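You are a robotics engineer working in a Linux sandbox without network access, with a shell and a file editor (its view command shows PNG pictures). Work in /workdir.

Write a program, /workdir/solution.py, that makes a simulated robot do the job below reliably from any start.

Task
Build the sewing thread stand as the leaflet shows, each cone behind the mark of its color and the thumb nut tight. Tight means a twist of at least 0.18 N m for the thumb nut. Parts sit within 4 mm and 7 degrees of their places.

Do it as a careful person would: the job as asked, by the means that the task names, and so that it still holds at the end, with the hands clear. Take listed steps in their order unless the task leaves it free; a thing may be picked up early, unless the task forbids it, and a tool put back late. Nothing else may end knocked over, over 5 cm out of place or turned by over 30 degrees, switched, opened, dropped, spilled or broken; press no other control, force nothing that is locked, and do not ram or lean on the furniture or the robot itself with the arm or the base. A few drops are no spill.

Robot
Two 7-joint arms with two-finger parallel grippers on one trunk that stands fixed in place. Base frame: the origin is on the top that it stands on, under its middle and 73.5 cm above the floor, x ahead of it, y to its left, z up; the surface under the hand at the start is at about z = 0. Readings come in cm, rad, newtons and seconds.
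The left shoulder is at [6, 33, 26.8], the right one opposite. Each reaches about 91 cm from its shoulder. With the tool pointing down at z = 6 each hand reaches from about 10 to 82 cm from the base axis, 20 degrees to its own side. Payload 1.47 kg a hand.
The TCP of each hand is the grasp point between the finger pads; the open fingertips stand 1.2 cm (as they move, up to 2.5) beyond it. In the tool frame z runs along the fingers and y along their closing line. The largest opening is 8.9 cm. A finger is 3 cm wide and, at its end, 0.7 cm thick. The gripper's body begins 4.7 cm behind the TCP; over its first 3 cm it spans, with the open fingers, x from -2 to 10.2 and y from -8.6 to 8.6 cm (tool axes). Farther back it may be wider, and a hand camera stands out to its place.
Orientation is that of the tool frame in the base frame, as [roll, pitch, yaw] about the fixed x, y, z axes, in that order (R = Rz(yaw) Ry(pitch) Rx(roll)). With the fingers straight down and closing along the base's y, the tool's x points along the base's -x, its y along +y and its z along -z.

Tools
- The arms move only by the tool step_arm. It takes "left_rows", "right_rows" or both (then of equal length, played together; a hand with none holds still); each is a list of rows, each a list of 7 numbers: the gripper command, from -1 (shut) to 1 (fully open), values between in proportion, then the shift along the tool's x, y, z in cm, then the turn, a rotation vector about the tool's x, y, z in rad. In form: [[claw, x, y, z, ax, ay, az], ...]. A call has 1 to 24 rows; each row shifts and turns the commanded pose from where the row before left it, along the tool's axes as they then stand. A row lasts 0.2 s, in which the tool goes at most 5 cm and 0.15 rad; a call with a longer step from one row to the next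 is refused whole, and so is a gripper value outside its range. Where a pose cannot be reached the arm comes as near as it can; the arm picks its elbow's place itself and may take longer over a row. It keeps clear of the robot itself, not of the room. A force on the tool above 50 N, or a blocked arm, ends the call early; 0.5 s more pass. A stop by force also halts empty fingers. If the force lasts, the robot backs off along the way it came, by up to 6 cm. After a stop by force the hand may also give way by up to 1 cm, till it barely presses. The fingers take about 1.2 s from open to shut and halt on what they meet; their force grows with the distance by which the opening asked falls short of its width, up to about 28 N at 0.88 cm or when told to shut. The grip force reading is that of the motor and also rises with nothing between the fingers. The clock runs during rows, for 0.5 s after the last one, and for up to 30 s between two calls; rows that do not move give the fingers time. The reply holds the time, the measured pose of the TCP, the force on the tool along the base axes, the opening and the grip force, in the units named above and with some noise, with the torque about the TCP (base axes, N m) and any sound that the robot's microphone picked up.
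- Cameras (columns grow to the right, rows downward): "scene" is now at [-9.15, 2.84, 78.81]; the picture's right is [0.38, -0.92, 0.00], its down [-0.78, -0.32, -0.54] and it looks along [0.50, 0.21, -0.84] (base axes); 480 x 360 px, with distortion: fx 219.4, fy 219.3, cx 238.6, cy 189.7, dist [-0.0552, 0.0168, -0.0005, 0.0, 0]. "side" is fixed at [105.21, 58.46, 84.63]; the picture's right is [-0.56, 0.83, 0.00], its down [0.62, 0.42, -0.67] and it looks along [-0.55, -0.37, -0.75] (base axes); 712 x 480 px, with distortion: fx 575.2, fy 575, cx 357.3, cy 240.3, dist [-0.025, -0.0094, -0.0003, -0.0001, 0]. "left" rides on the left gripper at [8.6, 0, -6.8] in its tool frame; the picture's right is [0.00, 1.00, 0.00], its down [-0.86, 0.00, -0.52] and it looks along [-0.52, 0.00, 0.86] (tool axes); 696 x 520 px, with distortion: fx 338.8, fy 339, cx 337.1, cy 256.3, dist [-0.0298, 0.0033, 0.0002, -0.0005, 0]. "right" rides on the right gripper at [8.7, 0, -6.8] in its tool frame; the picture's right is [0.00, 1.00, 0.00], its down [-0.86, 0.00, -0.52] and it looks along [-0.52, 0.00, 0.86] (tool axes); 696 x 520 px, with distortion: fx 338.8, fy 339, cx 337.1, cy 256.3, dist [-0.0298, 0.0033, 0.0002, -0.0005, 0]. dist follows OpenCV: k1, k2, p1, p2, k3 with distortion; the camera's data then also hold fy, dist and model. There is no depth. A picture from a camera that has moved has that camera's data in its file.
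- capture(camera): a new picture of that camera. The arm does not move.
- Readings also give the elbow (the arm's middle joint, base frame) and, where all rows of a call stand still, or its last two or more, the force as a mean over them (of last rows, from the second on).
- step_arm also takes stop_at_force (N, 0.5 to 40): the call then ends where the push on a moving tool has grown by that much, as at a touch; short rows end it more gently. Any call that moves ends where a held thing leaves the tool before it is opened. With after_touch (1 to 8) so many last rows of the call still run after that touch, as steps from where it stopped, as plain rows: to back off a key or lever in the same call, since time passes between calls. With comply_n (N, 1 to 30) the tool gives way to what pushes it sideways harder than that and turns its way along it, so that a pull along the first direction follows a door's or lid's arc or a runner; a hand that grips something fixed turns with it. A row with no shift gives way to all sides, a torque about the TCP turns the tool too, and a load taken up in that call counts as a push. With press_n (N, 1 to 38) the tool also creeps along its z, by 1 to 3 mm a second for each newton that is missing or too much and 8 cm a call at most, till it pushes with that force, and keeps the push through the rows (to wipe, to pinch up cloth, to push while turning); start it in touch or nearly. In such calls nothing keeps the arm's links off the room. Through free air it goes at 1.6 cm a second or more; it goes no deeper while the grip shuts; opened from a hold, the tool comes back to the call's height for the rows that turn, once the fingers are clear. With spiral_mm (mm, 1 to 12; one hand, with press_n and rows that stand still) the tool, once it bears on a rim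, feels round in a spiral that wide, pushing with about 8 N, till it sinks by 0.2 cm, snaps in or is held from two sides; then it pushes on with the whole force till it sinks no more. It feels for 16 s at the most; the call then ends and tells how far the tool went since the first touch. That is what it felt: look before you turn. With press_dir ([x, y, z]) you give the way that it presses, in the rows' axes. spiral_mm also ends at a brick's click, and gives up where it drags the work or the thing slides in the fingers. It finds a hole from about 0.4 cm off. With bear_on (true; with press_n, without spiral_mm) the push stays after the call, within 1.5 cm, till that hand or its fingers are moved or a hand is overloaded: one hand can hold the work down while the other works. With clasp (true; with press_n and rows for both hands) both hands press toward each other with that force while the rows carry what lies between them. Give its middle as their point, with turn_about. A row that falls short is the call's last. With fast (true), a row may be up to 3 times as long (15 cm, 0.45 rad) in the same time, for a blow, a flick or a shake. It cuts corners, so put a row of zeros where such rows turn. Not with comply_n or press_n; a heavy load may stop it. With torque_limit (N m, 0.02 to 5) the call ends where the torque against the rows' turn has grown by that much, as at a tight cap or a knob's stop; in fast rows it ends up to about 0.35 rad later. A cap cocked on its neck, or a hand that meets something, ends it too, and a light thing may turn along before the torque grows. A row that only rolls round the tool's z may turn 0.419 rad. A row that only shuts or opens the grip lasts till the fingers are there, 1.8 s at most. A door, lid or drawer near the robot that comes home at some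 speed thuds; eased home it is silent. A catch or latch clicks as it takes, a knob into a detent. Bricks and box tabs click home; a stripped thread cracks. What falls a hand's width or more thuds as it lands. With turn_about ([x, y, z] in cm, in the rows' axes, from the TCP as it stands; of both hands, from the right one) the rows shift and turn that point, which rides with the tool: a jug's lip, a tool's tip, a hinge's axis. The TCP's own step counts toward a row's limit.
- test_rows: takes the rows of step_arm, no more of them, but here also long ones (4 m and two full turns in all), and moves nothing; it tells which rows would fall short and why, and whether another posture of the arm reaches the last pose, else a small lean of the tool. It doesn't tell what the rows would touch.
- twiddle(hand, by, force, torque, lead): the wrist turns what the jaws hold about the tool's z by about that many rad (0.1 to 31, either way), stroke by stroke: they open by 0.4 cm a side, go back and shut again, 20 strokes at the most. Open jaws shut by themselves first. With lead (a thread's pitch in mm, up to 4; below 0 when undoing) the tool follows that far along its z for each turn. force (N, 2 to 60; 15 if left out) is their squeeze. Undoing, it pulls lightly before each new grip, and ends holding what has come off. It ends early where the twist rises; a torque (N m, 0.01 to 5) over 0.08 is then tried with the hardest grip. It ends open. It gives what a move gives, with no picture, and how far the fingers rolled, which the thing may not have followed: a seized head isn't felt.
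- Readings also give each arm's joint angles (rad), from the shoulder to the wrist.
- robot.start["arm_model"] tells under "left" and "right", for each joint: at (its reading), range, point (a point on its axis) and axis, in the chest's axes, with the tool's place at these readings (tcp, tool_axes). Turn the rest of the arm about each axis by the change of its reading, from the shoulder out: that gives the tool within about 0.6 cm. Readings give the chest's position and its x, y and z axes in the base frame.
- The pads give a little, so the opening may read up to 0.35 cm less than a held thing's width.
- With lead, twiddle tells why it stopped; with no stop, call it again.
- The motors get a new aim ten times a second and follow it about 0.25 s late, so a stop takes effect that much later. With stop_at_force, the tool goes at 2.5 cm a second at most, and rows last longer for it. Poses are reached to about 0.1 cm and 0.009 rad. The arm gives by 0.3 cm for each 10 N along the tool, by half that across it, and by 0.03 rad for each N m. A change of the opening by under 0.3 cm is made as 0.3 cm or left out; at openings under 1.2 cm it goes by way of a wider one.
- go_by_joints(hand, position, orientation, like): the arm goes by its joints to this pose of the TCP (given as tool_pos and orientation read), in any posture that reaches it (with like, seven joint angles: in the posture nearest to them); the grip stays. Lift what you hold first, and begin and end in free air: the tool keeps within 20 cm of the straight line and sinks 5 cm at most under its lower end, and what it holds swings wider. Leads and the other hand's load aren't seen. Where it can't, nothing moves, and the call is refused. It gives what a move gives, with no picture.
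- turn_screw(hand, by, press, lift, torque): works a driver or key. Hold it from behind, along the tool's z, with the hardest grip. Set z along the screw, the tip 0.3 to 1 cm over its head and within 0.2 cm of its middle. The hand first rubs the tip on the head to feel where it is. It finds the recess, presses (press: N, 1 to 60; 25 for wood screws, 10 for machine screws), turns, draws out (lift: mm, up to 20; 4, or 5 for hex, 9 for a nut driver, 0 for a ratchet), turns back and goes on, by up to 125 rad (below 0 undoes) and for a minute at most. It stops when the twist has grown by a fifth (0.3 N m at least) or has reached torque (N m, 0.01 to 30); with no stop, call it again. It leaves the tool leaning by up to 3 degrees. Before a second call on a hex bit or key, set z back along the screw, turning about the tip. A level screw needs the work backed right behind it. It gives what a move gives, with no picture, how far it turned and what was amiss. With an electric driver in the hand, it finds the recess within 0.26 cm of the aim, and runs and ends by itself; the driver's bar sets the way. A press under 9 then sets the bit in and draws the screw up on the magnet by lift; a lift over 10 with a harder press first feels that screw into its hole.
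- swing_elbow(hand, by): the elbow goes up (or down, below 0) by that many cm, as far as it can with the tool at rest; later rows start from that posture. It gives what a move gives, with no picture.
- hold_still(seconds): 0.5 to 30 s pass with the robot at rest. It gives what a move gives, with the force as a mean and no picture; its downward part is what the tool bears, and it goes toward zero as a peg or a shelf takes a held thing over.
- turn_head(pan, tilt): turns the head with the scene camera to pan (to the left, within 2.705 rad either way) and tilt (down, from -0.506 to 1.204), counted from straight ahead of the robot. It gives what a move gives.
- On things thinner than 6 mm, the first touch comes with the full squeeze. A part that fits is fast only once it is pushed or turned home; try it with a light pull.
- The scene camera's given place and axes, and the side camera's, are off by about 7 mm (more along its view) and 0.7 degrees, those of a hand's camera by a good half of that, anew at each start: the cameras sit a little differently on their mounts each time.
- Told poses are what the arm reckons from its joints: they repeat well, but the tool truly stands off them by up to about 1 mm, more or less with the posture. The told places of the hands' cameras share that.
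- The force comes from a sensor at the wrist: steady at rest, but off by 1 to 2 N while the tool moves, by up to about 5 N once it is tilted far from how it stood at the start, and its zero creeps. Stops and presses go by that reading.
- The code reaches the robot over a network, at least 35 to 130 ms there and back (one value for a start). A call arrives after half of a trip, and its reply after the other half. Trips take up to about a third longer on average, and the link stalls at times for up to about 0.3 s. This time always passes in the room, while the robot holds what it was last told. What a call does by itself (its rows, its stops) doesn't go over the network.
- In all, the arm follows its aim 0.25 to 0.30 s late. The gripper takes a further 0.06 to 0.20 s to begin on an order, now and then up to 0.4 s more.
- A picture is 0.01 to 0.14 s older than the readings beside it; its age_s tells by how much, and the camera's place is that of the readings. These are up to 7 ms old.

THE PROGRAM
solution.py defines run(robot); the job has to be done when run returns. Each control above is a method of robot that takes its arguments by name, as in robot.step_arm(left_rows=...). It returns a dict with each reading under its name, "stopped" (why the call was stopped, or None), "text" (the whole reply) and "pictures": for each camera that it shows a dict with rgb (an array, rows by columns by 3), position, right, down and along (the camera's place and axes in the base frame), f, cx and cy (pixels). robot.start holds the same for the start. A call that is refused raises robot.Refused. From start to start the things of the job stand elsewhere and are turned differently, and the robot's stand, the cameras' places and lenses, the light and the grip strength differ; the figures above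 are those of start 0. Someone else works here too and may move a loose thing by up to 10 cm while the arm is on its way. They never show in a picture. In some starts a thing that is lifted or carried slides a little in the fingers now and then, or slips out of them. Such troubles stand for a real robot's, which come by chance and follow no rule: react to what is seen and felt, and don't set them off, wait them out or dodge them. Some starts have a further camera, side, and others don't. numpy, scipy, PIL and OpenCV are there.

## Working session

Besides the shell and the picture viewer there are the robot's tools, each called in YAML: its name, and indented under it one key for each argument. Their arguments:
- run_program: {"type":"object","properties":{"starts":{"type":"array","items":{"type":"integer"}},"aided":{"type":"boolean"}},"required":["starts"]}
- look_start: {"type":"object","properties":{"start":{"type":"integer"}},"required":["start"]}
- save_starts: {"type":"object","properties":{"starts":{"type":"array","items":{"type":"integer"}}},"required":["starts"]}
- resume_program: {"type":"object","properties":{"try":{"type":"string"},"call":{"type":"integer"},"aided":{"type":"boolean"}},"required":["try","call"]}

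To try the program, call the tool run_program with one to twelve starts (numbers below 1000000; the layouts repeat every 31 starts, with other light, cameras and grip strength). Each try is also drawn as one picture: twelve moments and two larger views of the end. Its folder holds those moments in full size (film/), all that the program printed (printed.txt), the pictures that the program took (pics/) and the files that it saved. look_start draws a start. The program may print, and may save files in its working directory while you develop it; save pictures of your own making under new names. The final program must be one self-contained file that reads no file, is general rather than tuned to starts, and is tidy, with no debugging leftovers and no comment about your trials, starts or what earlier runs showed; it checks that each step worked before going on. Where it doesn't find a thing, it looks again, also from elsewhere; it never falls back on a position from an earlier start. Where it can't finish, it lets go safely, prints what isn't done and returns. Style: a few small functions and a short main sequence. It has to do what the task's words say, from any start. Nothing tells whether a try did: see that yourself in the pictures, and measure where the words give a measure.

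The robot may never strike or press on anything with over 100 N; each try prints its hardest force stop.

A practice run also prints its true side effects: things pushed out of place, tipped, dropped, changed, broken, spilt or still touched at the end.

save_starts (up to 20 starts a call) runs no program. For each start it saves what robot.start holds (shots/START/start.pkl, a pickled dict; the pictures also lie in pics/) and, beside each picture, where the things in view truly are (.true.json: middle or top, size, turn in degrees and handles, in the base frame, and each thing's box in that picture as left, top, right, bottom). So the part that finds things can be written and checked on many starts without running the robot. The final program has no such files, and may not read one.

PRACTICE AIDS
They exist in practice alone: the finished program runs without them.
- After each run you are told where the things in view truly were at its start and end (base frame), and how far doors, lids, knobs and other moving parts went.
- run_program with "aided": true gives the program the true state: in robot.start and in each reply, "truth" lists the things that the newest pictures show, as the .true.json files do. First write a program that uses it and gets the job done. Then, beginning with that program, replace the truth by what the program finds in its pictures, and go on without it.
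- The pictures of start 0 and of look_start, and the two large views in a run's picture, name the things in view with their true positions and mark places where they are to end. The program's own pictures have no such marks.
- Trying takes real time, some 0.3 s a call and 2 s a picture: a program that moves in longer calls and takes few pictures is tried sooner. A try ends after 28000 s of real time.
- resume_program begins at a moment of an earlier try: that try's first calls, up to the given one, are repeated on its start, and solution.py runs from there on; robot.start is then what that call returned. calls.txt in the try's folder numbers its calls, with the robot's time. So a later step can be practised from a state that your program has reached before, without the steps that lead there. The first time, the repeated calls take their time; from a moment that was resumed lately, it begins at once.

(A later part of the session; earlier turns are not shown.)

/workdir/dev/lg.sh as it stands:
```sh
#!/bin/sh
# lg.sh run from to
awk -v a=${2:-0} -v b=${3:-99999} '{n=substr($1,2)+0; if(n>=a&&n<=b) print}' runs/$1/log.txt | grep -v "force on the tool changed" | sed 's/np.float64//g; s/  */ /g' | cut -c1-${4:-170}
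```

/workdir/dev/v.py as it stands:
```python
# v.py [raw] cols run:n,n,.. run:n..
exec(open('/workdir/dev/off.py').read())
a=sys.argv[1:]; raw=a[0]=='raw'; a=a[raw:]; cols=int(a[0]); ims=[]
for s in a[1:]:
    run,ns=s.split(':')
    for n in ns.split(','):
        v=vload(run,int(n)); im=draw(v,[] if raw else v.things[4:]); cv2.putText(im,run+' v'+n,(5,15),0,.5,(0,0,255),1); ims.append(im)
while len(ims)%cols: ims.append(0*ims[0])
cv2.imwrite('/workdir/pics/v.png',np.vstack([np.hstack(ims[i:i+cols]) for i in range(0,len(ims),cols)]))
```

```bash
cd /workdir && cat runs/013_start0/log.txt | cut -c1-260 | head -150
```

```text
[30 37s]   find foot 1 [([50.0, 12.6, 0.8], 1, np.float64(0.95))]
[30 37s]   calib [8.48, 0.101, -6.837, -0.414, -0.427, 1.528] err(mm) [-0.3 -0.1  0.1] tilt 0.1/0 [0.95 0.95 0.32 0.91 0.96 0.94 0.9  0.94 0.98]
[30 37s]   find leaflet 1 [([51.1, -2.1, 0.6], 60, np.float64(0.97))]
[30 37s]   find board 1 [([50.0, 16.0, -0.1], 0, np.float64(0.64))]
[30 37s]   foot v1 True sup 0.94 moved [-0.01  0.01 -0.03  0.01 -0.01 -0.01] err(mm) [-0.3 -0.1  0. ] tilt 0.2/0
[30 37s]   find cone 3 [([32.2, 8.4, 0.9], 0, np.float64(0.95)), ([22.8, 7.0, 0.9], 1, np.float64(0.92)), ([73.9, 8.5, 0.9], 0, np.float64(0.81))]
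[30 37s]   find guide 1 [([74.5, 23.5, 2.2], 0, np.float64(0.98))]
[30 37s]   find mast 1 [([67.0, 8.5, 0.9], 0, np.float64(0.74))]
[30 37s]   find holder 3 [([12.6, 23.9, 0.8], 1, np.float64(0.95)), ([85.4, 6.7, 0.9], 0, np.float64(0.92)), ([52.3, 32.2, -0.0], 0, np.float64(0.91))]
[30 37s]   find nut 1 [([18.0, 22.0, 0.9], 1, np.float64(0.97))]
[30 37s]   find spindle 3 [([29.6, 19.0, 0.9], 0, np.float64(0.69)), ([25.1, 18.9, 0.9], 0, np.float64(0.68)), ([34.0, 19.0, 0.9], 0, np.float64(0.66))]
[59 103s]   calib [8.695, 0.076, -6.792, -0.419, -0.432, 1.527] err(mm) [-0.4  0.   0.2] tilt 0.1/0 [0.94 0.95 0.24 0.92 0.96 0.94 0.83 0.92 0.98 0.88 0.93 0.95 0.92 0.87 0.96]
[59 103s] TAKE left mast  [66.99  8.5   0.96] tilt 0 lean 0 head -0
[64 117s]   sight v16 mast True sup 0.88 moved [0.24 0.2  0.16 0.21 0.19 0.09] err(mm) [ 0.4  0.  -0.3] tilt 0.2/0
[67 123s]   sight v17 mast True sup 0.84 moved [-0.09 -0.2  -0.23 -0.09 -0.03 -0.23] err(mm) [ 0.3 -0.  -0.5] tilt 0.1/0
[69 127s]   taken gap 2.89
[69 127s] PUT mast [49.97  6.67  2.32]
[74 134s]   grip v18 sup 0.78 moved [-0.19  0.23 -0.06  0.08  0.03  0.03] err(mm) [-0.   0.2  0.1] tilt 0.0/0
[74 134s]   foot v18 True sup 0.97 moved [ 0.07  0.18 -0.08 -0.01 -0.04 -0.15] err(mm) [-0.4  0.2  0.2] tilt 0.1/0
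[78 140s]   centre [ 1.18 -0.15 -0.04] 4
[82 143s]   centre [-0.33  0.27 -0.24] 4
[83 146s]   lower -0.37 F [-0.4, 0.1, -1.0] gap 2.89
[84 146s]     step_arm F [-0.9, 0.2, 0.2] gap 2.89 stopped in row 8 (left hand): the force on the tool changed by as much as was asked; the commanded pose now lies on the row's line, as far along as the tool got
[84 148s]   lower 0.01 F [-0.9, 0.2, 0.2] gap 2.89
[88 155s]   sight v19 mast True sup 0.84 moved [-0.1   0.36  0.2   0.21  0.03  0.3 ] err(mm) [ 0.3  0.1 -0.5] tilt 0.3/0
[88 155s] TAKE left spindle  [33.96 19.03  0.89] tilt 0 lean 15 head -135
[93 164s]   sight v20 spindle True sup 0.79 moved [-0.3   0.54 -0.02  0.02  0.01  0.  ] err(mm) [ 0.1 -0.1 -0.5] tilt 0.4/0
[96 170s]   sight v21 spindle True sup 0.82 moved [-0.08 -0.27 -0.07  0.12 -0.05 -0.  ] err(mm) [-0.1  0.3 -0.6] tilt 0.3/0
[98 173s]   taken gap 0.81
[98 173s] PUT spindle [49.97 12.69  2.32]
[103 180s]   grip v22 sup 0.74 moved [-0.1  -0.04  0.05 -0.    0.01  0.  ] err(mm) [-0.3  0.  -0.7] tilt 0.1/0
[103 180s]   foot v22 True sup 0.89 moved [ 0.08 -0.39 -0.12  0.01 -0.01  0.19] err(mm) [-0.2 -0.2  0. ] tilt 0.1/0
[107 186s]   centre [ 0.18 -0.26  0.81] 4
[111 189s]   centre [-0.64 -1.14 -0.19] 4
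[112 191s]   lower -0.34 F [-0.4, 0.9, -0.3] gap 0.81
[113 191s]     step_arm F [-0.1, 0.6, 0.0] gap 0.81 stopped in row 5 (left hand): the force on the tool changed by as much as was asked; the commanded pose now lies on the row's line, as far along as the tool got
[113 193s]   lower -0.02 F [-0.1, 0.6, 0.0] gap 0.81
[117 200s]   sight v23 spindle True sup 0.81 moved [ 0.04 -0.19 -0.06  0.24  0.46 -0.  ] err(mm) [-0.4 -0.3 -0.6] tilt 0.6/0
[117 200s] TAKE left spindle  [29.55 18.99  0.93] tilt 1 lean 15 head -135
[123 208s]   sight v24 spindle True sup 0.68 moved [-0.01 -0.44 -0.08 -0.31  0.07 -0.  ] err(mm) [-0.1 -0.  -0.1] tilt 0.5/0
[126 214s]   sight v25 spindle True sup 0.82 moved [-0.02 -0.1  -0.13 -0.09 -0.01 -0.  ] err(mm) [-0.1  0.  -0.3] tilt 0.5/0
[128 217s]   taken gap 0.81
[128 217s] PUT spindle [41.48 12.64  2.31]
[133 225s]   grip v26 sup 0.81 moved [-0.15 -0.1   0.08 -0.06  0.02  0.  ] err(mm) [-0.2 -0.2 -0.7] tilt 0.2/1
[133 225s]   foot v26 True sup 0.88 moved [ 0.16 -0.12 -0.05  0.03 -0.05 -0.02] err(mm) [-0.1 -0.3 -0. ] tilt 0.1/0
[137 230s]   centre [ 0.31 -0.65 -0.45] 4
[141 234s]   centre [ 0.71 -0.17  0.86] 4
[142 234s]     step_arm F [-0.3, 0.0, -0.2] gap 0.81 stopped in row 7 (left hand): the force on the tool changed by as much as was asked; the commanded pose now lies on the row's line, as far along as the tool got
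[142 236s]   lower 0.20 F [-0.3, 0.0, -0.2] gap 0.81
[145 238s]   grip v27 sup 0.73 moved [ 0.06 -0.06 -0.03 -0.03 -0.03  0.  ] err(mm) [-0.1  0.3 -0.3] tilt 0.4/0
[145 238s]   foot v27 True sup 0.86 moved [ 0.15  0.08  0.17  0.02 -0.06  0.03] err(mm) [ 0.1 -0.2  0.1] tilt 0.2/0
[146 239s]   centre [ 0.31 -0.03 -0.44] 1
[147 239s]     step_arm F [-0.3, 0.1, -0.9] gap 0.81 stopped in row 8 (left hand): the force on the tool changed by as much as was asked; the commanded pose now lies on the row's line, as far along as the tool got
[147 241s]   lower 0.10 F [-0.3, 0.1, -0.9] gap 0.81
[148 241s]     step_arm F [-0.7, 0.8, 0.2] gap 0.81 stopped in row 6 (left hand): the force on the tool changed by as much as was asked; the commanded pose now lies on the row's line, as far along as the tool got
[148 243s]   lower 0.02 F [-0.7, 0.8, 0.2] gap 0.81
[152 250s]   sight v28 spindle True sup 0.78 moved [-0.04 -0.17 -0.03  0.26  0.11  0.  ] err(mm) [-0.4 -0.6 -0.1] tilt 0.1/0
[152 250s] TAKE left spindle  [25.04 18.98  0.93] tilt 1 lean 15 head 75
[158 262s]   sight v29 spindle True sup 0.76 moved [ 0.52 -0.13  0.01  0.07  0.02 -0.  ] err(mm) [ 0.3  0.3 -0.1] tilt 0.6/0
[161 268s]   sight v30 spindle True sup 0.79 moved [-0.09  0.18 -0.06  0.21 -0.04  0.  ] err(mm) [ 0.2  0.2 -0.1] tilt 0.4/0
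[163 271s]   taken gap 0.81
[163 271s] PUT spindle [58.5  12.66  2.33]
[166 281s]    carry off [ 0.07  0.06 -0.11 -0.    0.    0.  ] [ 0.65  0.06 -0.7  -0.01  0.22  0.05 -0.15]
[167 283s]    carry off [ 0.05  0.   -0.02 -0.    0.    0.  ] [ 0.6   0.07 -0.64 -0.02  0.28  0.08 -0.18]
[169 284s]   grip v31 sup 0.74 moved [-0.3   0.02 -0.    0.    0.21 -0.  ] err(mm) [-0.4 -0.6  0.1] tilt 0.5/0
[169 284s]   foot v31 True sup 0.90 moved [-0.67 -0.02  0.04  0.03  0.06 -0.1 ] err(mm) [-0.6 -0.3  0.2] tilt 0.2/0
[170 287s]   centre [-0.32 -0.15 -0.31] 1
[171 288s]   centre [-0.12 -0.32 -0.21] 1
[172 290s]   lower -0.39 F [1.6, 0.8, -0.4] gap 0.81
[173 290s]     step_arm F [0.5, 0.1, 0.1] gap 0.81 stopped in row 4 (left hand): the force on the tool changed by as much as was asked; the commanded pose now lies on the row's line, as far along as the tool got
[173 292s]   lower 0.00 F [0.5, 0.1, 0.1] gap 0.81
[177 299s]   sight v32 spindle True sup 0.72 moved [ 0.03 -0.06 -0.06  0.11  0.3   0.  ] err(mm) [-0.6 -0.6 -0.2] tilt 0.3/0
[177 299s] TAKE left holder  [52.33 32.18  0.02] tilt 0 lean 25 head -90
[183 307s]   sight v33 holder True sup 0.84 moved [ 0.29  0.08  0.1  -0.14 -0.08 -0.  ] err(mm) [-0.6 -0.4  0.5] tilt 0.2/0
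[186 313s]   sight v34 holder True sup 0.87 moved [-0.02  0.    0.43  0.08 -0.06  0.  ] err(mm) [-0.6 -0.4  1. ] tilt 0.3/0
[188 316s]   taken gap 2.44
[188 316s] PUT holder [49.94 12.67  3.7 ]
[192 322s]   grip v35 sup 0.86 moved [ 0.12 -0.04  0.04  0.01 -0.17  0.  ] err(mm) [-0.6 -0.8  1.3] tilt 0.2/1
[192 322s]   foot v35 True sup 0.94 moved [ 0.53  0.16 -0.13  0.01 -0.    0.04] err(mm) [-0.1 -0.1  0. ] tilt 0.2/0
[192 322s]   sight v35 spindle True sup 0.78 moved [ 0.07 -0.07 -0.    0.03 -0.15  0.  ] err(mm) [-0.3 -0.2 -0.6] tilt 0.5/0
[196 328s]   centre [-0.27 -0.17  0.2 ] 4
[200 331s]   centre [-0.37 -0.25 -0.2 ] 4
[201 334s]   lower -0.32 F [0.3, -0.2, -0.9] gap 2.44
[203 340s]   lower 0.07 F [-1.9, 0.9, 6.6] gap 2.44
[207 347s]   sight v36 holder True sup 0.77 moved [-0.29 -0.1   0.25 -0.17  0.06 -0.  ] err(mm) [-0.4 -0.5  1. ] tilt 0.5/0
[207 347s] TAKE left holder  [12.67 23.85  1.02] tilt 0 lean 45 head -165
[213 358s]   sight v37 holder True sup 1.00 moved [-0.36 -0.38 -0.11 -0.1   0.22 -0.  ] err(mm) [-0.   0.   1.3] tilt 0.3/0
[216 364s]   sight v38 holder True sup 0.83 moved [-0.04 -0.04 -0.1  -0.1   0.13 -0.  ] err(mm) [-0.   0.1  1.2] tilt 0.1/0
[218 367s]   taken gap 2.16
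[218 367s] PUT holder [41.45 12.66  3.73]
[222 376s]   grip v39 sup 0.55 moved [-7.68 -0.06  4.87  0.01 10.77  0.  ] err(mm) [ 0.2 -0.3 24.8] tilt 11.5/2
[222 376s]   foot v39 True sup 0.87 moved [-0.08  0.13 -0.24  0.    0.01 -0.01] err(mm) [-0.2  0.  -0.2] tilt 0.2/0
[222 376s]   sight v39 spindle True sup 0.81 moved [ 0.01  0.02  0.   -0.2   0.07 -0.  ] err(mm) [-0.5 -0.4 -0.3] tilt 0.2/0
[223 376s]     step_arm F [-0.6, -0.3, -1.4] gap 0.0 stopped in row 11 (left hand): the held thing left the tool; the commanded pose is now the measured one
[223 378s] PRINT Setback: the holder slipped out.
[252 417s]   find leaflet 1 [([51.1, -2.2, 0.5], 61, np.float64(0.96))]
[252 417s]   find board 1 [([50.0, 16.0, -0.0], 0, np.float64(0.71))]
[252 417s]   foot v40 True sup 0.84 moved [-0.3   0.01  0.28 -0.02 -0.02 -0.02] err(mm) [-0.5  0.   0.1] tilt 0.1/0
[252 417s]   find cone 3 [([32.2, 8.4, 1.0], 1, np.float64(0.95)), ([74.0, 8.5, 0.9], 0, np.float64(0.93)), ([22.9, 7.0, 1.0], 1, np.float64(0.92))]
[252 417s]   find guide 1 [([74.5, 23.5, 2.1], 0, np.float64(0.97))]
[252 417s]   find holder 2 [([85.4, 6.7, 0.9], 0, np.float64(0.94)), ([33.8, 19.0, -0.2], 3, np.float64(0.84))]
[252 417s]   find nut 1 [([18.1, 22.0, 1.1], 3, np.float64(0.96))]
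[252 417s] TAKE left holder  [85.39  6.66  0.87] tilt 0 lean 35 head -30
[257 454s]   sight v49 holder True sup 0.81 moved [-0.41  0.14  0.06  0.06 -0.04 -0.  ] err(mm) [-0.3  0.  -0. ] tilt 0.3/0
[260 459s]   sight v50 holder True sup 0.95 moved [ 0.12  0.08  0.57  0.11 -0.08  0.  ] err(mm) [-0.2  0.   0.6] tilt 0.2/0
[262 462s]   taken gap 2.48
[262 462s] PUT holder [41.42 12.68  3.73]
[268 476s]   grip v51 sup 0.80 moved [ 0.05 -0.04  0.09  0.04  0.03  0.01] err(mm) [-0.3 -0.2  1.1] tilt 0.2/1
[268 476s]   foot v51 True sup 0.90 moved [ 0.5   0.13  0.12 -0.01 -0.02  0.09] err(mm) [0.  0.2 0.2] tilt 0.1/0
[268 476s]   sight v51 spindle True sup 0.78 moved [ 0.15 -0.03 -0.    0.34  3.14 -0.  ] err(mm) [-0.7 -0.2 -0.1] tilt 3.2/4
[269 479s]   centre [-0.2  -0.05 -0.57] 1
[270 480s]   centre [-0.07  0.37  0.15] 1
[271 483s]   lower -0.36 F [0.5, 0.3, 0.0] gap 2.48
[273 488s]     step_arm F [0.7, 1.0, 0.7] gap 2.48 stopped in row 1 (left hand): the force on the tool changed by as much as was asked; the commanded pose now lies on the row's line, as far along as the tool got
[273 489s]   lower 0.05 F [0.7, 1.0, 0.7] gap 2.48
[277 496s]   sight v52 holder True sup 0.77 moved [ 0.42 -0.18  0.19 -0.38  1.53 -0.  ] err(mm) [-0.7 -0.3  1.4] tilt 1.5/0
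[277 496s] PRINT Setback: the holder cannot be reached.
[279 503s]    swing off [0.01 0.02 0.03 0.   0.   0.  ] [ 0.36 -0.01 -0.36  0.   -0.01  0.    0.01]
[306 534s]   find leaflet 1 [([51.0, -2.2, 0.5], 61, np.float64(0.98))]
[306 534s]   find board 1 [([50.0, 16.0, -0.1], 0, np.float64(0.73))]
[306 534s]   foot v53 True sup 0.84 moved [-0.38 -0.09  0.23 -0.01  0.02 -0.08] err(mm) [-0.4  0.1  0.5] tilt 0.1/0
[306 534s]   find cone 3 [([32.2, 8.5, 1.0], 0, np.float64(0.95)), ([22.9, 7.0, 1.0], 1, np.float64(0.92)), ([74.0, 8.5, 0.9], 0, np.float64(0.85))]
[306 534s]   find guide 1 [([74.5, 23.5, 2.1], 0, np.float64(0.98))]
[306 534s]   find holder 1 [([24.8, 19.1, -0.2], 4, np.float64(0.84))]
[306 534s]   find nut 1 [([18.1, 22.0, 1.0], 3, np.float64(0.96))]
[306 534s] PRINT Setback: the holder cannot be reached.
[334 600s]   find leaflet 1 [([51.1, -2.1, 0.6], 60, np.float64(0.98))]
[334 600s]   find board 1 [([50.0, 16.0, -0.0], 0, np.float64(0.72))]
[334 600s]   foot v62 True sup 0.88 moved [-0.   -0.05 -0.35  0.01  0.04 -0.01] err(mm) [-0.3  0.   0.1] tilt 0.1/0
[334 600s]   find cone 3 [([32.2, 8.4, 0.9], 0, np.float64(0.97)), ([22.8, 7.0, 0.9], 1, np.float64(0.92)), ([74.0, 8.5, 0.9], 0, np.float64(0.88))]
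[334 600s]   find guide 1 [([74.5, 23.5, 2.1], 0, np.float64(0.98))]
[334 600s]   find holder 1 [([33.8, 19.0, -0.3], 4, np.float64(0.85))]
[334 600s]   find nut 1 [([18.0, 22.0, 0.9], 2, np.float64(0.96))]
[334 600s] PRINT Setback: the holder cannot be reached.
[362 664s]   find leaflet 1 [([51.0, -2.1, 0.7], 60, np.float64(0.99))]
[362 664s]   find board 1 [([49.9, 16.0, -0.1], 0, np.float64(0.73))]
[362 664s]   foot v71 True sup 0.86 moved [-0.25  0.04  0.19 -0.01  0.   -0.03] err(mm) [-0.6  0.1  0.3] tilt 0.1/0
[362 664s]   find cone 3 [([32.2, 8.4, 1.0], 0, np.float64(0.95)), ([74.0, 8.6, 0.9], 0, np.float64(0.9)), ([22.9, 7.0, 1.0], 1, np.float64(0.89))]
[362 664s]   find guide 1 [([74.4, 23.5, 2.1], 0, np.float64(0.98))]
[362 664s]   find holder 1 [([33.8, 18.9, -0.2], 3, np.float64(0.83))]
[362 664s]   find nut 1 [([18.0, 22.0, 1.0], 2, np.float64(0.97))]
[362 664s] TAKE left holder  [33.81 18.94 -0.22] tilt 3 lean 25 head 15
[367 701s]   sight v80 holder True sup 0.50 moved [-0.1   0.16  0.05 -0.   -0.02  0.  ] err(mm) [-76.2  62.8 -38.9] tilt 3.2/0
[370 706s]   sight v81 holder True sup 0.61 moved [ 0.17 -0.3   0.18  0.06  0.05 -0.  ] err(mm) [-75.9  62.5 -38.7] tilt 3.2/0
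[372 708s]     step_arm F [-3.3, 1.7, 9.4] gap 2.12 stopped in row 2 (left hand): the force on the tool changed by as much as was asked; the commanded pose now lies on the row's line, as far along as the tool got
[372 709s] PRINT Setback: the holder did not come up.
[373 709s]     step_arm F [-6.7, 3.4, 14.7] gap 2.12 stopped in row 2 (left hand): the force on the tool changed by as much as was asked; the commanded pose now lies on the row's line, as far along as the tool got
[373 710s] PRINT Setback: the holder did not come up.
[374 710s]     step_arm F [-3.5, 1.8, 10.6] gap 2.12 stopped in row 2 (left hand): the force on the tool changed by as much as was asked; the commanded pose now lies on the row's line, as far along as the tool got
[374 711s] PRINT Setback: the holder did not come up.
```

```bash
cd /workdir && python dev/v.py 3 013_start0:37,38,39,40,41,48 && dev/lg.sh 013_start20 120 400 220 | head -90
```

```text
[122 217s] sight v25 spindle True sup 0.82 moved [-0.29 0.12 -0.04 0.25 -0.1 0. ] err(mm) [ 0.5 0.7 -0.6] tilt 0.7/0
[124 220s] taken gap 0.8
[124 220s] PUT spindle [41.5 12.72 2.3 ]
[129 228s] grip v26 sup 0.83 moved [ 0.03 0.04 -0. 0.04 -0.03 0. ] err(mm) [ 0.1 1.3 -1. ] tilt 0.3/1
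[129 228s] foot v26 True sup 0.87 moved [ 0.6 -0.02 0.07 0.03 -0.07 -0.03] err(mm) [ 0.6 1.6 -0.1] tilt 0.1/0
[130 232s] centre [ 0.1 -0.01 -0.05] 1
[131 233s] centre [-0.34 -0.01 0.25] 1
[132 235s] lower 0.14 F [-0.4, 0.5, -0.7] gap 0.8
[133 237s] lower -0.02 F [-0.7, 1.1, 0.6] gap 0.8
[137 244s] sight v27 spindle True sup 0.78 moved [ 0.07 -0.45 -0.05 0.24 0.09 -0. ] err(mm) [ 0.1 0.3 -0.6] tilt 0.4/0
[137 244s] TAKE left spindle [25.17 18.96 0.83] tilt 2 lean 15 head -165
[143 252s] sight v28 spindle True sup 0.62 moved [-0.71 -0.6 -0.02 -0.64 -0.2 -0. ] err(mm) [ 1.3 0.4 -1.1] tilt 1.5/0
[146 258s] sight v29 spindle True sup 0.88 moved [-0.19 -0.21 0.05 -0.27 -0.13 0. ] err(mm) [ 1.5 0.5 -1.1] tilt 1.3/0
[148 261s] taken gap 0.8
[148 261s] PUT spindle [58.56 12.75 2.29]
[150 265s] step_arm F [-0.1, 0.1, 0.1] gap 0.0 heard: thud|stopped in row 8 (left hand): the held thing left the tool; the commanded pose is now the measured one
[150 267s] PRINT Setback: the spindle slipped out.
[178 306s] find leaflet 1 [([47.5, -1.5, 0.6], 60, (0.96))]
[178 306s] find board 1 [([50.0, 16.1, -0.1], 0, (0.71))]
[178 306s] foot v30 True sup 0.86 moved [-0.48 0.3 0.28 0. -0.02 0.07] err(mm) [0.2 1.9 0.2] tilt 0.1/0
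[178 306s] find cone 3 [([32.2, 8.5, 1.0], 0, (0.91)), ([74.0, 8.6, 0.9], 0, (0.86)), ([24.6, 8.4, 1.0], 1, (0.84))]
[178 306s] find guide 1 [([74.5, 23.6, 2.1], 0, (0.99))]
[178 306s] find holder 3 [([18.2, 27.2, 1.0], 0, (0.92)), ([77.8, -5.1, -0.1], 0, (0.92)), ([60.3, 33.4, -0.0], 0, (0.9))]
[178 306s] find nut 1 [([18.1, 22.0, 1.0], 2, (0.97))]
[178 306s] find spindle 1 [([43.4, 26.6, 1.2], 90, (0.77))]
[178 306s] slow find 106.871017411
[178 306s] TAKE left spindle [43.45 26.65 1.23] tilt 90 lean 70 head 0
[183 342s] sight v39 spindle True sup 0.47 moved [ 0.82 0.88 0.13 -0.1 -0. -0. ] err(mm) [-25.8 140.5 -51.6] tilt 90.1/0
[186 348s] sight v40 spindle True sup 0.42 moved [ 0.66 -0.19 0.13 0.16 0.08 0. ] err(mm) [-25.7 140.2 -52.3] tilt 90.1/0
[188 351s] PRINT Setback: the fingers did not close on the spindle.
[217 390s] find leaflet 1 [([47.5, -1.5, 0.6], 60, (0.97))]
[217 390s] find board 1 [([50.0, 16.1, -0.0], 0, (0.72))]
[217 390s] foot v41 True sup 0.85 moved [ 0.05 0.07 -0.07 0.01 -0.02 -0.04] err(mm) [0.2 2. 0.1] tilt 0.2/0
[217 390s] find cone 3 [([32.2, 8.5, 0.9], 0, (0.9)), ([24.5, 8.5, 0.9], 0, (0.88)), ([74.0, 8.7, 0.9], 0, (0.84))]
[217 390s] find guide 1 [([74.5, 23.6, 2.2], 0, (0.98))]
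[217 390s] find holder 3 [([77.7, -5.1, -0.0], 0, (0.91)), ([60.4, 33.5, 0.0], 0, (0.89)), ([18.2, 27.2, 0.9], 0, (0.89))]
[217 390s] find nut 1 [([18.1, 22.1, 1.0], 2, (0.95))]
[217 390s] find spindle 1 [([43.5, 26.8, 0.9], 91, (0.76))]
[217 390s] PRINT Setback: the spindle cannot be reached.
[245 455s] find leaflet 1 [([47.5, -1.5, 0.6], 61, (0.96))]
[245 455s] find board 1 [([50.0, 16.1, -0.1], 0, (0.7))]
[245 455s] foot v50 True sup 0.85 moved [ 0.06 -0.04 -0.02 0.01 -0.02 0.01] err(mm) [0.3 1.9 0.1] tilt 0.2/0
[245 455s] find cone 3 [([32.2, 8.5, 1.0], 0, (0.92)), ([74.1, 8.6, 0.9], 0, (0.9)), ([24.6, 8.5, 0.9], 0, (0.86))]
[245 455s] find guide 1 [([74.5, 23.6, 2.1], 0, (0.99))]
[245 455s] find holder 3 [([77.8, -5.1, -0.0], 0, (0.93)), ([60.3, 33.5, 0.0], 0, (0.92)), ([18.2, 27.2, 0.9], 0, (0.9))]
[245 455s] find nut 1 [([18.0, 22.0, 1.0], 1, (0.96))]
[245 455s] find spindle 1 [([43.5, 26.8, 0.9], 91, (0.72))]
[245 455s] PRINT Setback: the spindle cannot be reached.
[273 522s] find leaflet 1 [([47.5, -1.6, 0.5], 61, (0.97))]
[273 522s] find board 1 [([50.0, 16.1, -0.0], 0, (0.73))]
[273 522s] foot v59 True sup 0.85 moved [-0.11 -0.04 0. -0. -0.05 -0.03] err(mm) [0.1 1.9 0.1] tilt 0.2/0
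[273 522s] find cone 3 [([74.0, 8.6, 0.9], 0, (0.93)), ([32.2, 8.5, 0.9], 0, (0.91)), ([24.6, 8.5, 0.9], 0, (0.89))]
[273 522s] find guide 1 [([74.5, 23.6, 2.1], 0, (0.97))]
[273 522s] find holder 3 [([77.8, -5.1, -0.1], 0, (0.92)), ([18.2, 27.2, 0.9], 0, (0.91)), ([60.4, 33.4, -0.0], 0, (0.9))]
[273 522s] find nut 1 [([18.1, 22.1, 0.9], 2, (0.96))]
[273 522s] find spindle 1 [([43.5, 26.8, 0.9], 91, (0.68))]
[273 522s] PRINT Setback: the spindle cannot be reached.
[301 587s] find leaflet 1 [([47.6, -1.5, 0.6], 60, (0.97))]
[301 587s] find board 1 [([50.0, 16.1, -0.1], 0, (0.69))]
[301 587s] foot v68 True sup 0.86 moved [ 0.1 0.03 0.07 0.02 -0.02 0.11] err(mm) [0.3 1.9 0.1] tilt 0.2/0
[301 587s] find cone 3 [([32.2, 8.4, 0.9], 0, (0.94)), ([24.5, 8.5, 0.9], 0, (0.88)), ([74.1, 8.6, 0.9], 0, (0.85))]
[301 587s] find guide 1 [([74.5, 23.6, 2.1], 0, (0.99))]
[301 587s] find holder 3 [([18.2, 27.2, 1.0], 0, (0.94)), ([77.7, -5.1, -0.0], 0, (0.94)), ([60.3, 33.5, -0.0], 0, (0.9))]
[301 587s] find nut 1 [([18.0, 22.0, 1.0], 2, (0.96))]
[301 587s] find spindle 1 [([43.5, 26.8, 0.9], 92, (0.68))]
[301 587s] PRINT Setback: the spindle cannot be reached.
[329 652s] find leaflet 1 [([47.5, -1.5, 0.6], 60, (0.98))]
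[329 652s] find board 1 [([50.0, 16.1, -0.1], 0, (0.71))]
[329 652s] foot v77 True sup 0.87 moved [-0.07 -0.02 0. 0.02 -0. -0.06] err(mm) [0.2 1.9 0.1] tilt 0.2/0
[329 652s] find cone 3 [([32.2, 8.4, 0.9], 0, (0.93)), ([24.5, 8.5, 0.9], 0, (0.89)), ([74.0, 8.6, 0.9], 0, (0.85))]
[329 652s] find guide 1 [([74.5, 23.6, 2.1], 0, (0.99))]
[329 652s] find holder 3 [([18.2, 27.2, 0.9], 0, (0.93)), ([60.3, 33.4, 0.0], 0, (0.92)), ([77.7, -5.1, -0.0], 0, (0.92))]
[329 652s] find nut 1 [([18.0, 22.1, 0.9], 2, (0.95))]
[329 652s] find spindle 1 [([43.4, 26.8, 0.9], 92, (0.76))]
[329 652s] PRINT Setback: the spindle cannot be reached.
[357 716s] find leaflet 1 [([47.5, -1.5, 0.6], 60, (0.95))]
[357 716s] find board 1 [([50.0, 16.1, -0.1], 0, (0.71))]
[357 716s] foot v86 True sup 0.86 moved [-0.17 -0.08 -0.11 -0.01 0.01 -0.01] err(mm) [-0. 1.8 0. ] tilt 0.2/0
[357 716s] find cone 3 [([74.0, 8.6, 0.9], 0, (0.91)), ([32.2, 8.5, 1.0], 0, (0.9)), ([24.6, 8.5, 1.0], 1, (0.87))]
[357 716s] find guide 1 [([74.5, 23.6, 2.1], 0, (0.98))]
[357 716s] find holder 3 [([77.8, -5.2, -0.1], 0, (0.97)), ([18.2, 27.2, 1.0], 0, (0.93)), ([60.3, 33.5, -0.0], 0, (0.92))]
[357 716s] find nut 1 [([18.1, 22.0, 1.0], 2, (0.95))]
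[357 716s] find spindle 1 [([43.4, 26.8, 0.9], 92, (0.75))]
[357 716s] PRINT Setback: the spindle cannot be reached.
[358 751s] PRINT Not done: the spindle is not fitted; the holder is not fitted; the holder is not fitted; the holder is not fitted; the yellow cone is not fitted; the blue cone is not fitted; the red cone is not fitted; 
[358 751s] END cpu 570
```

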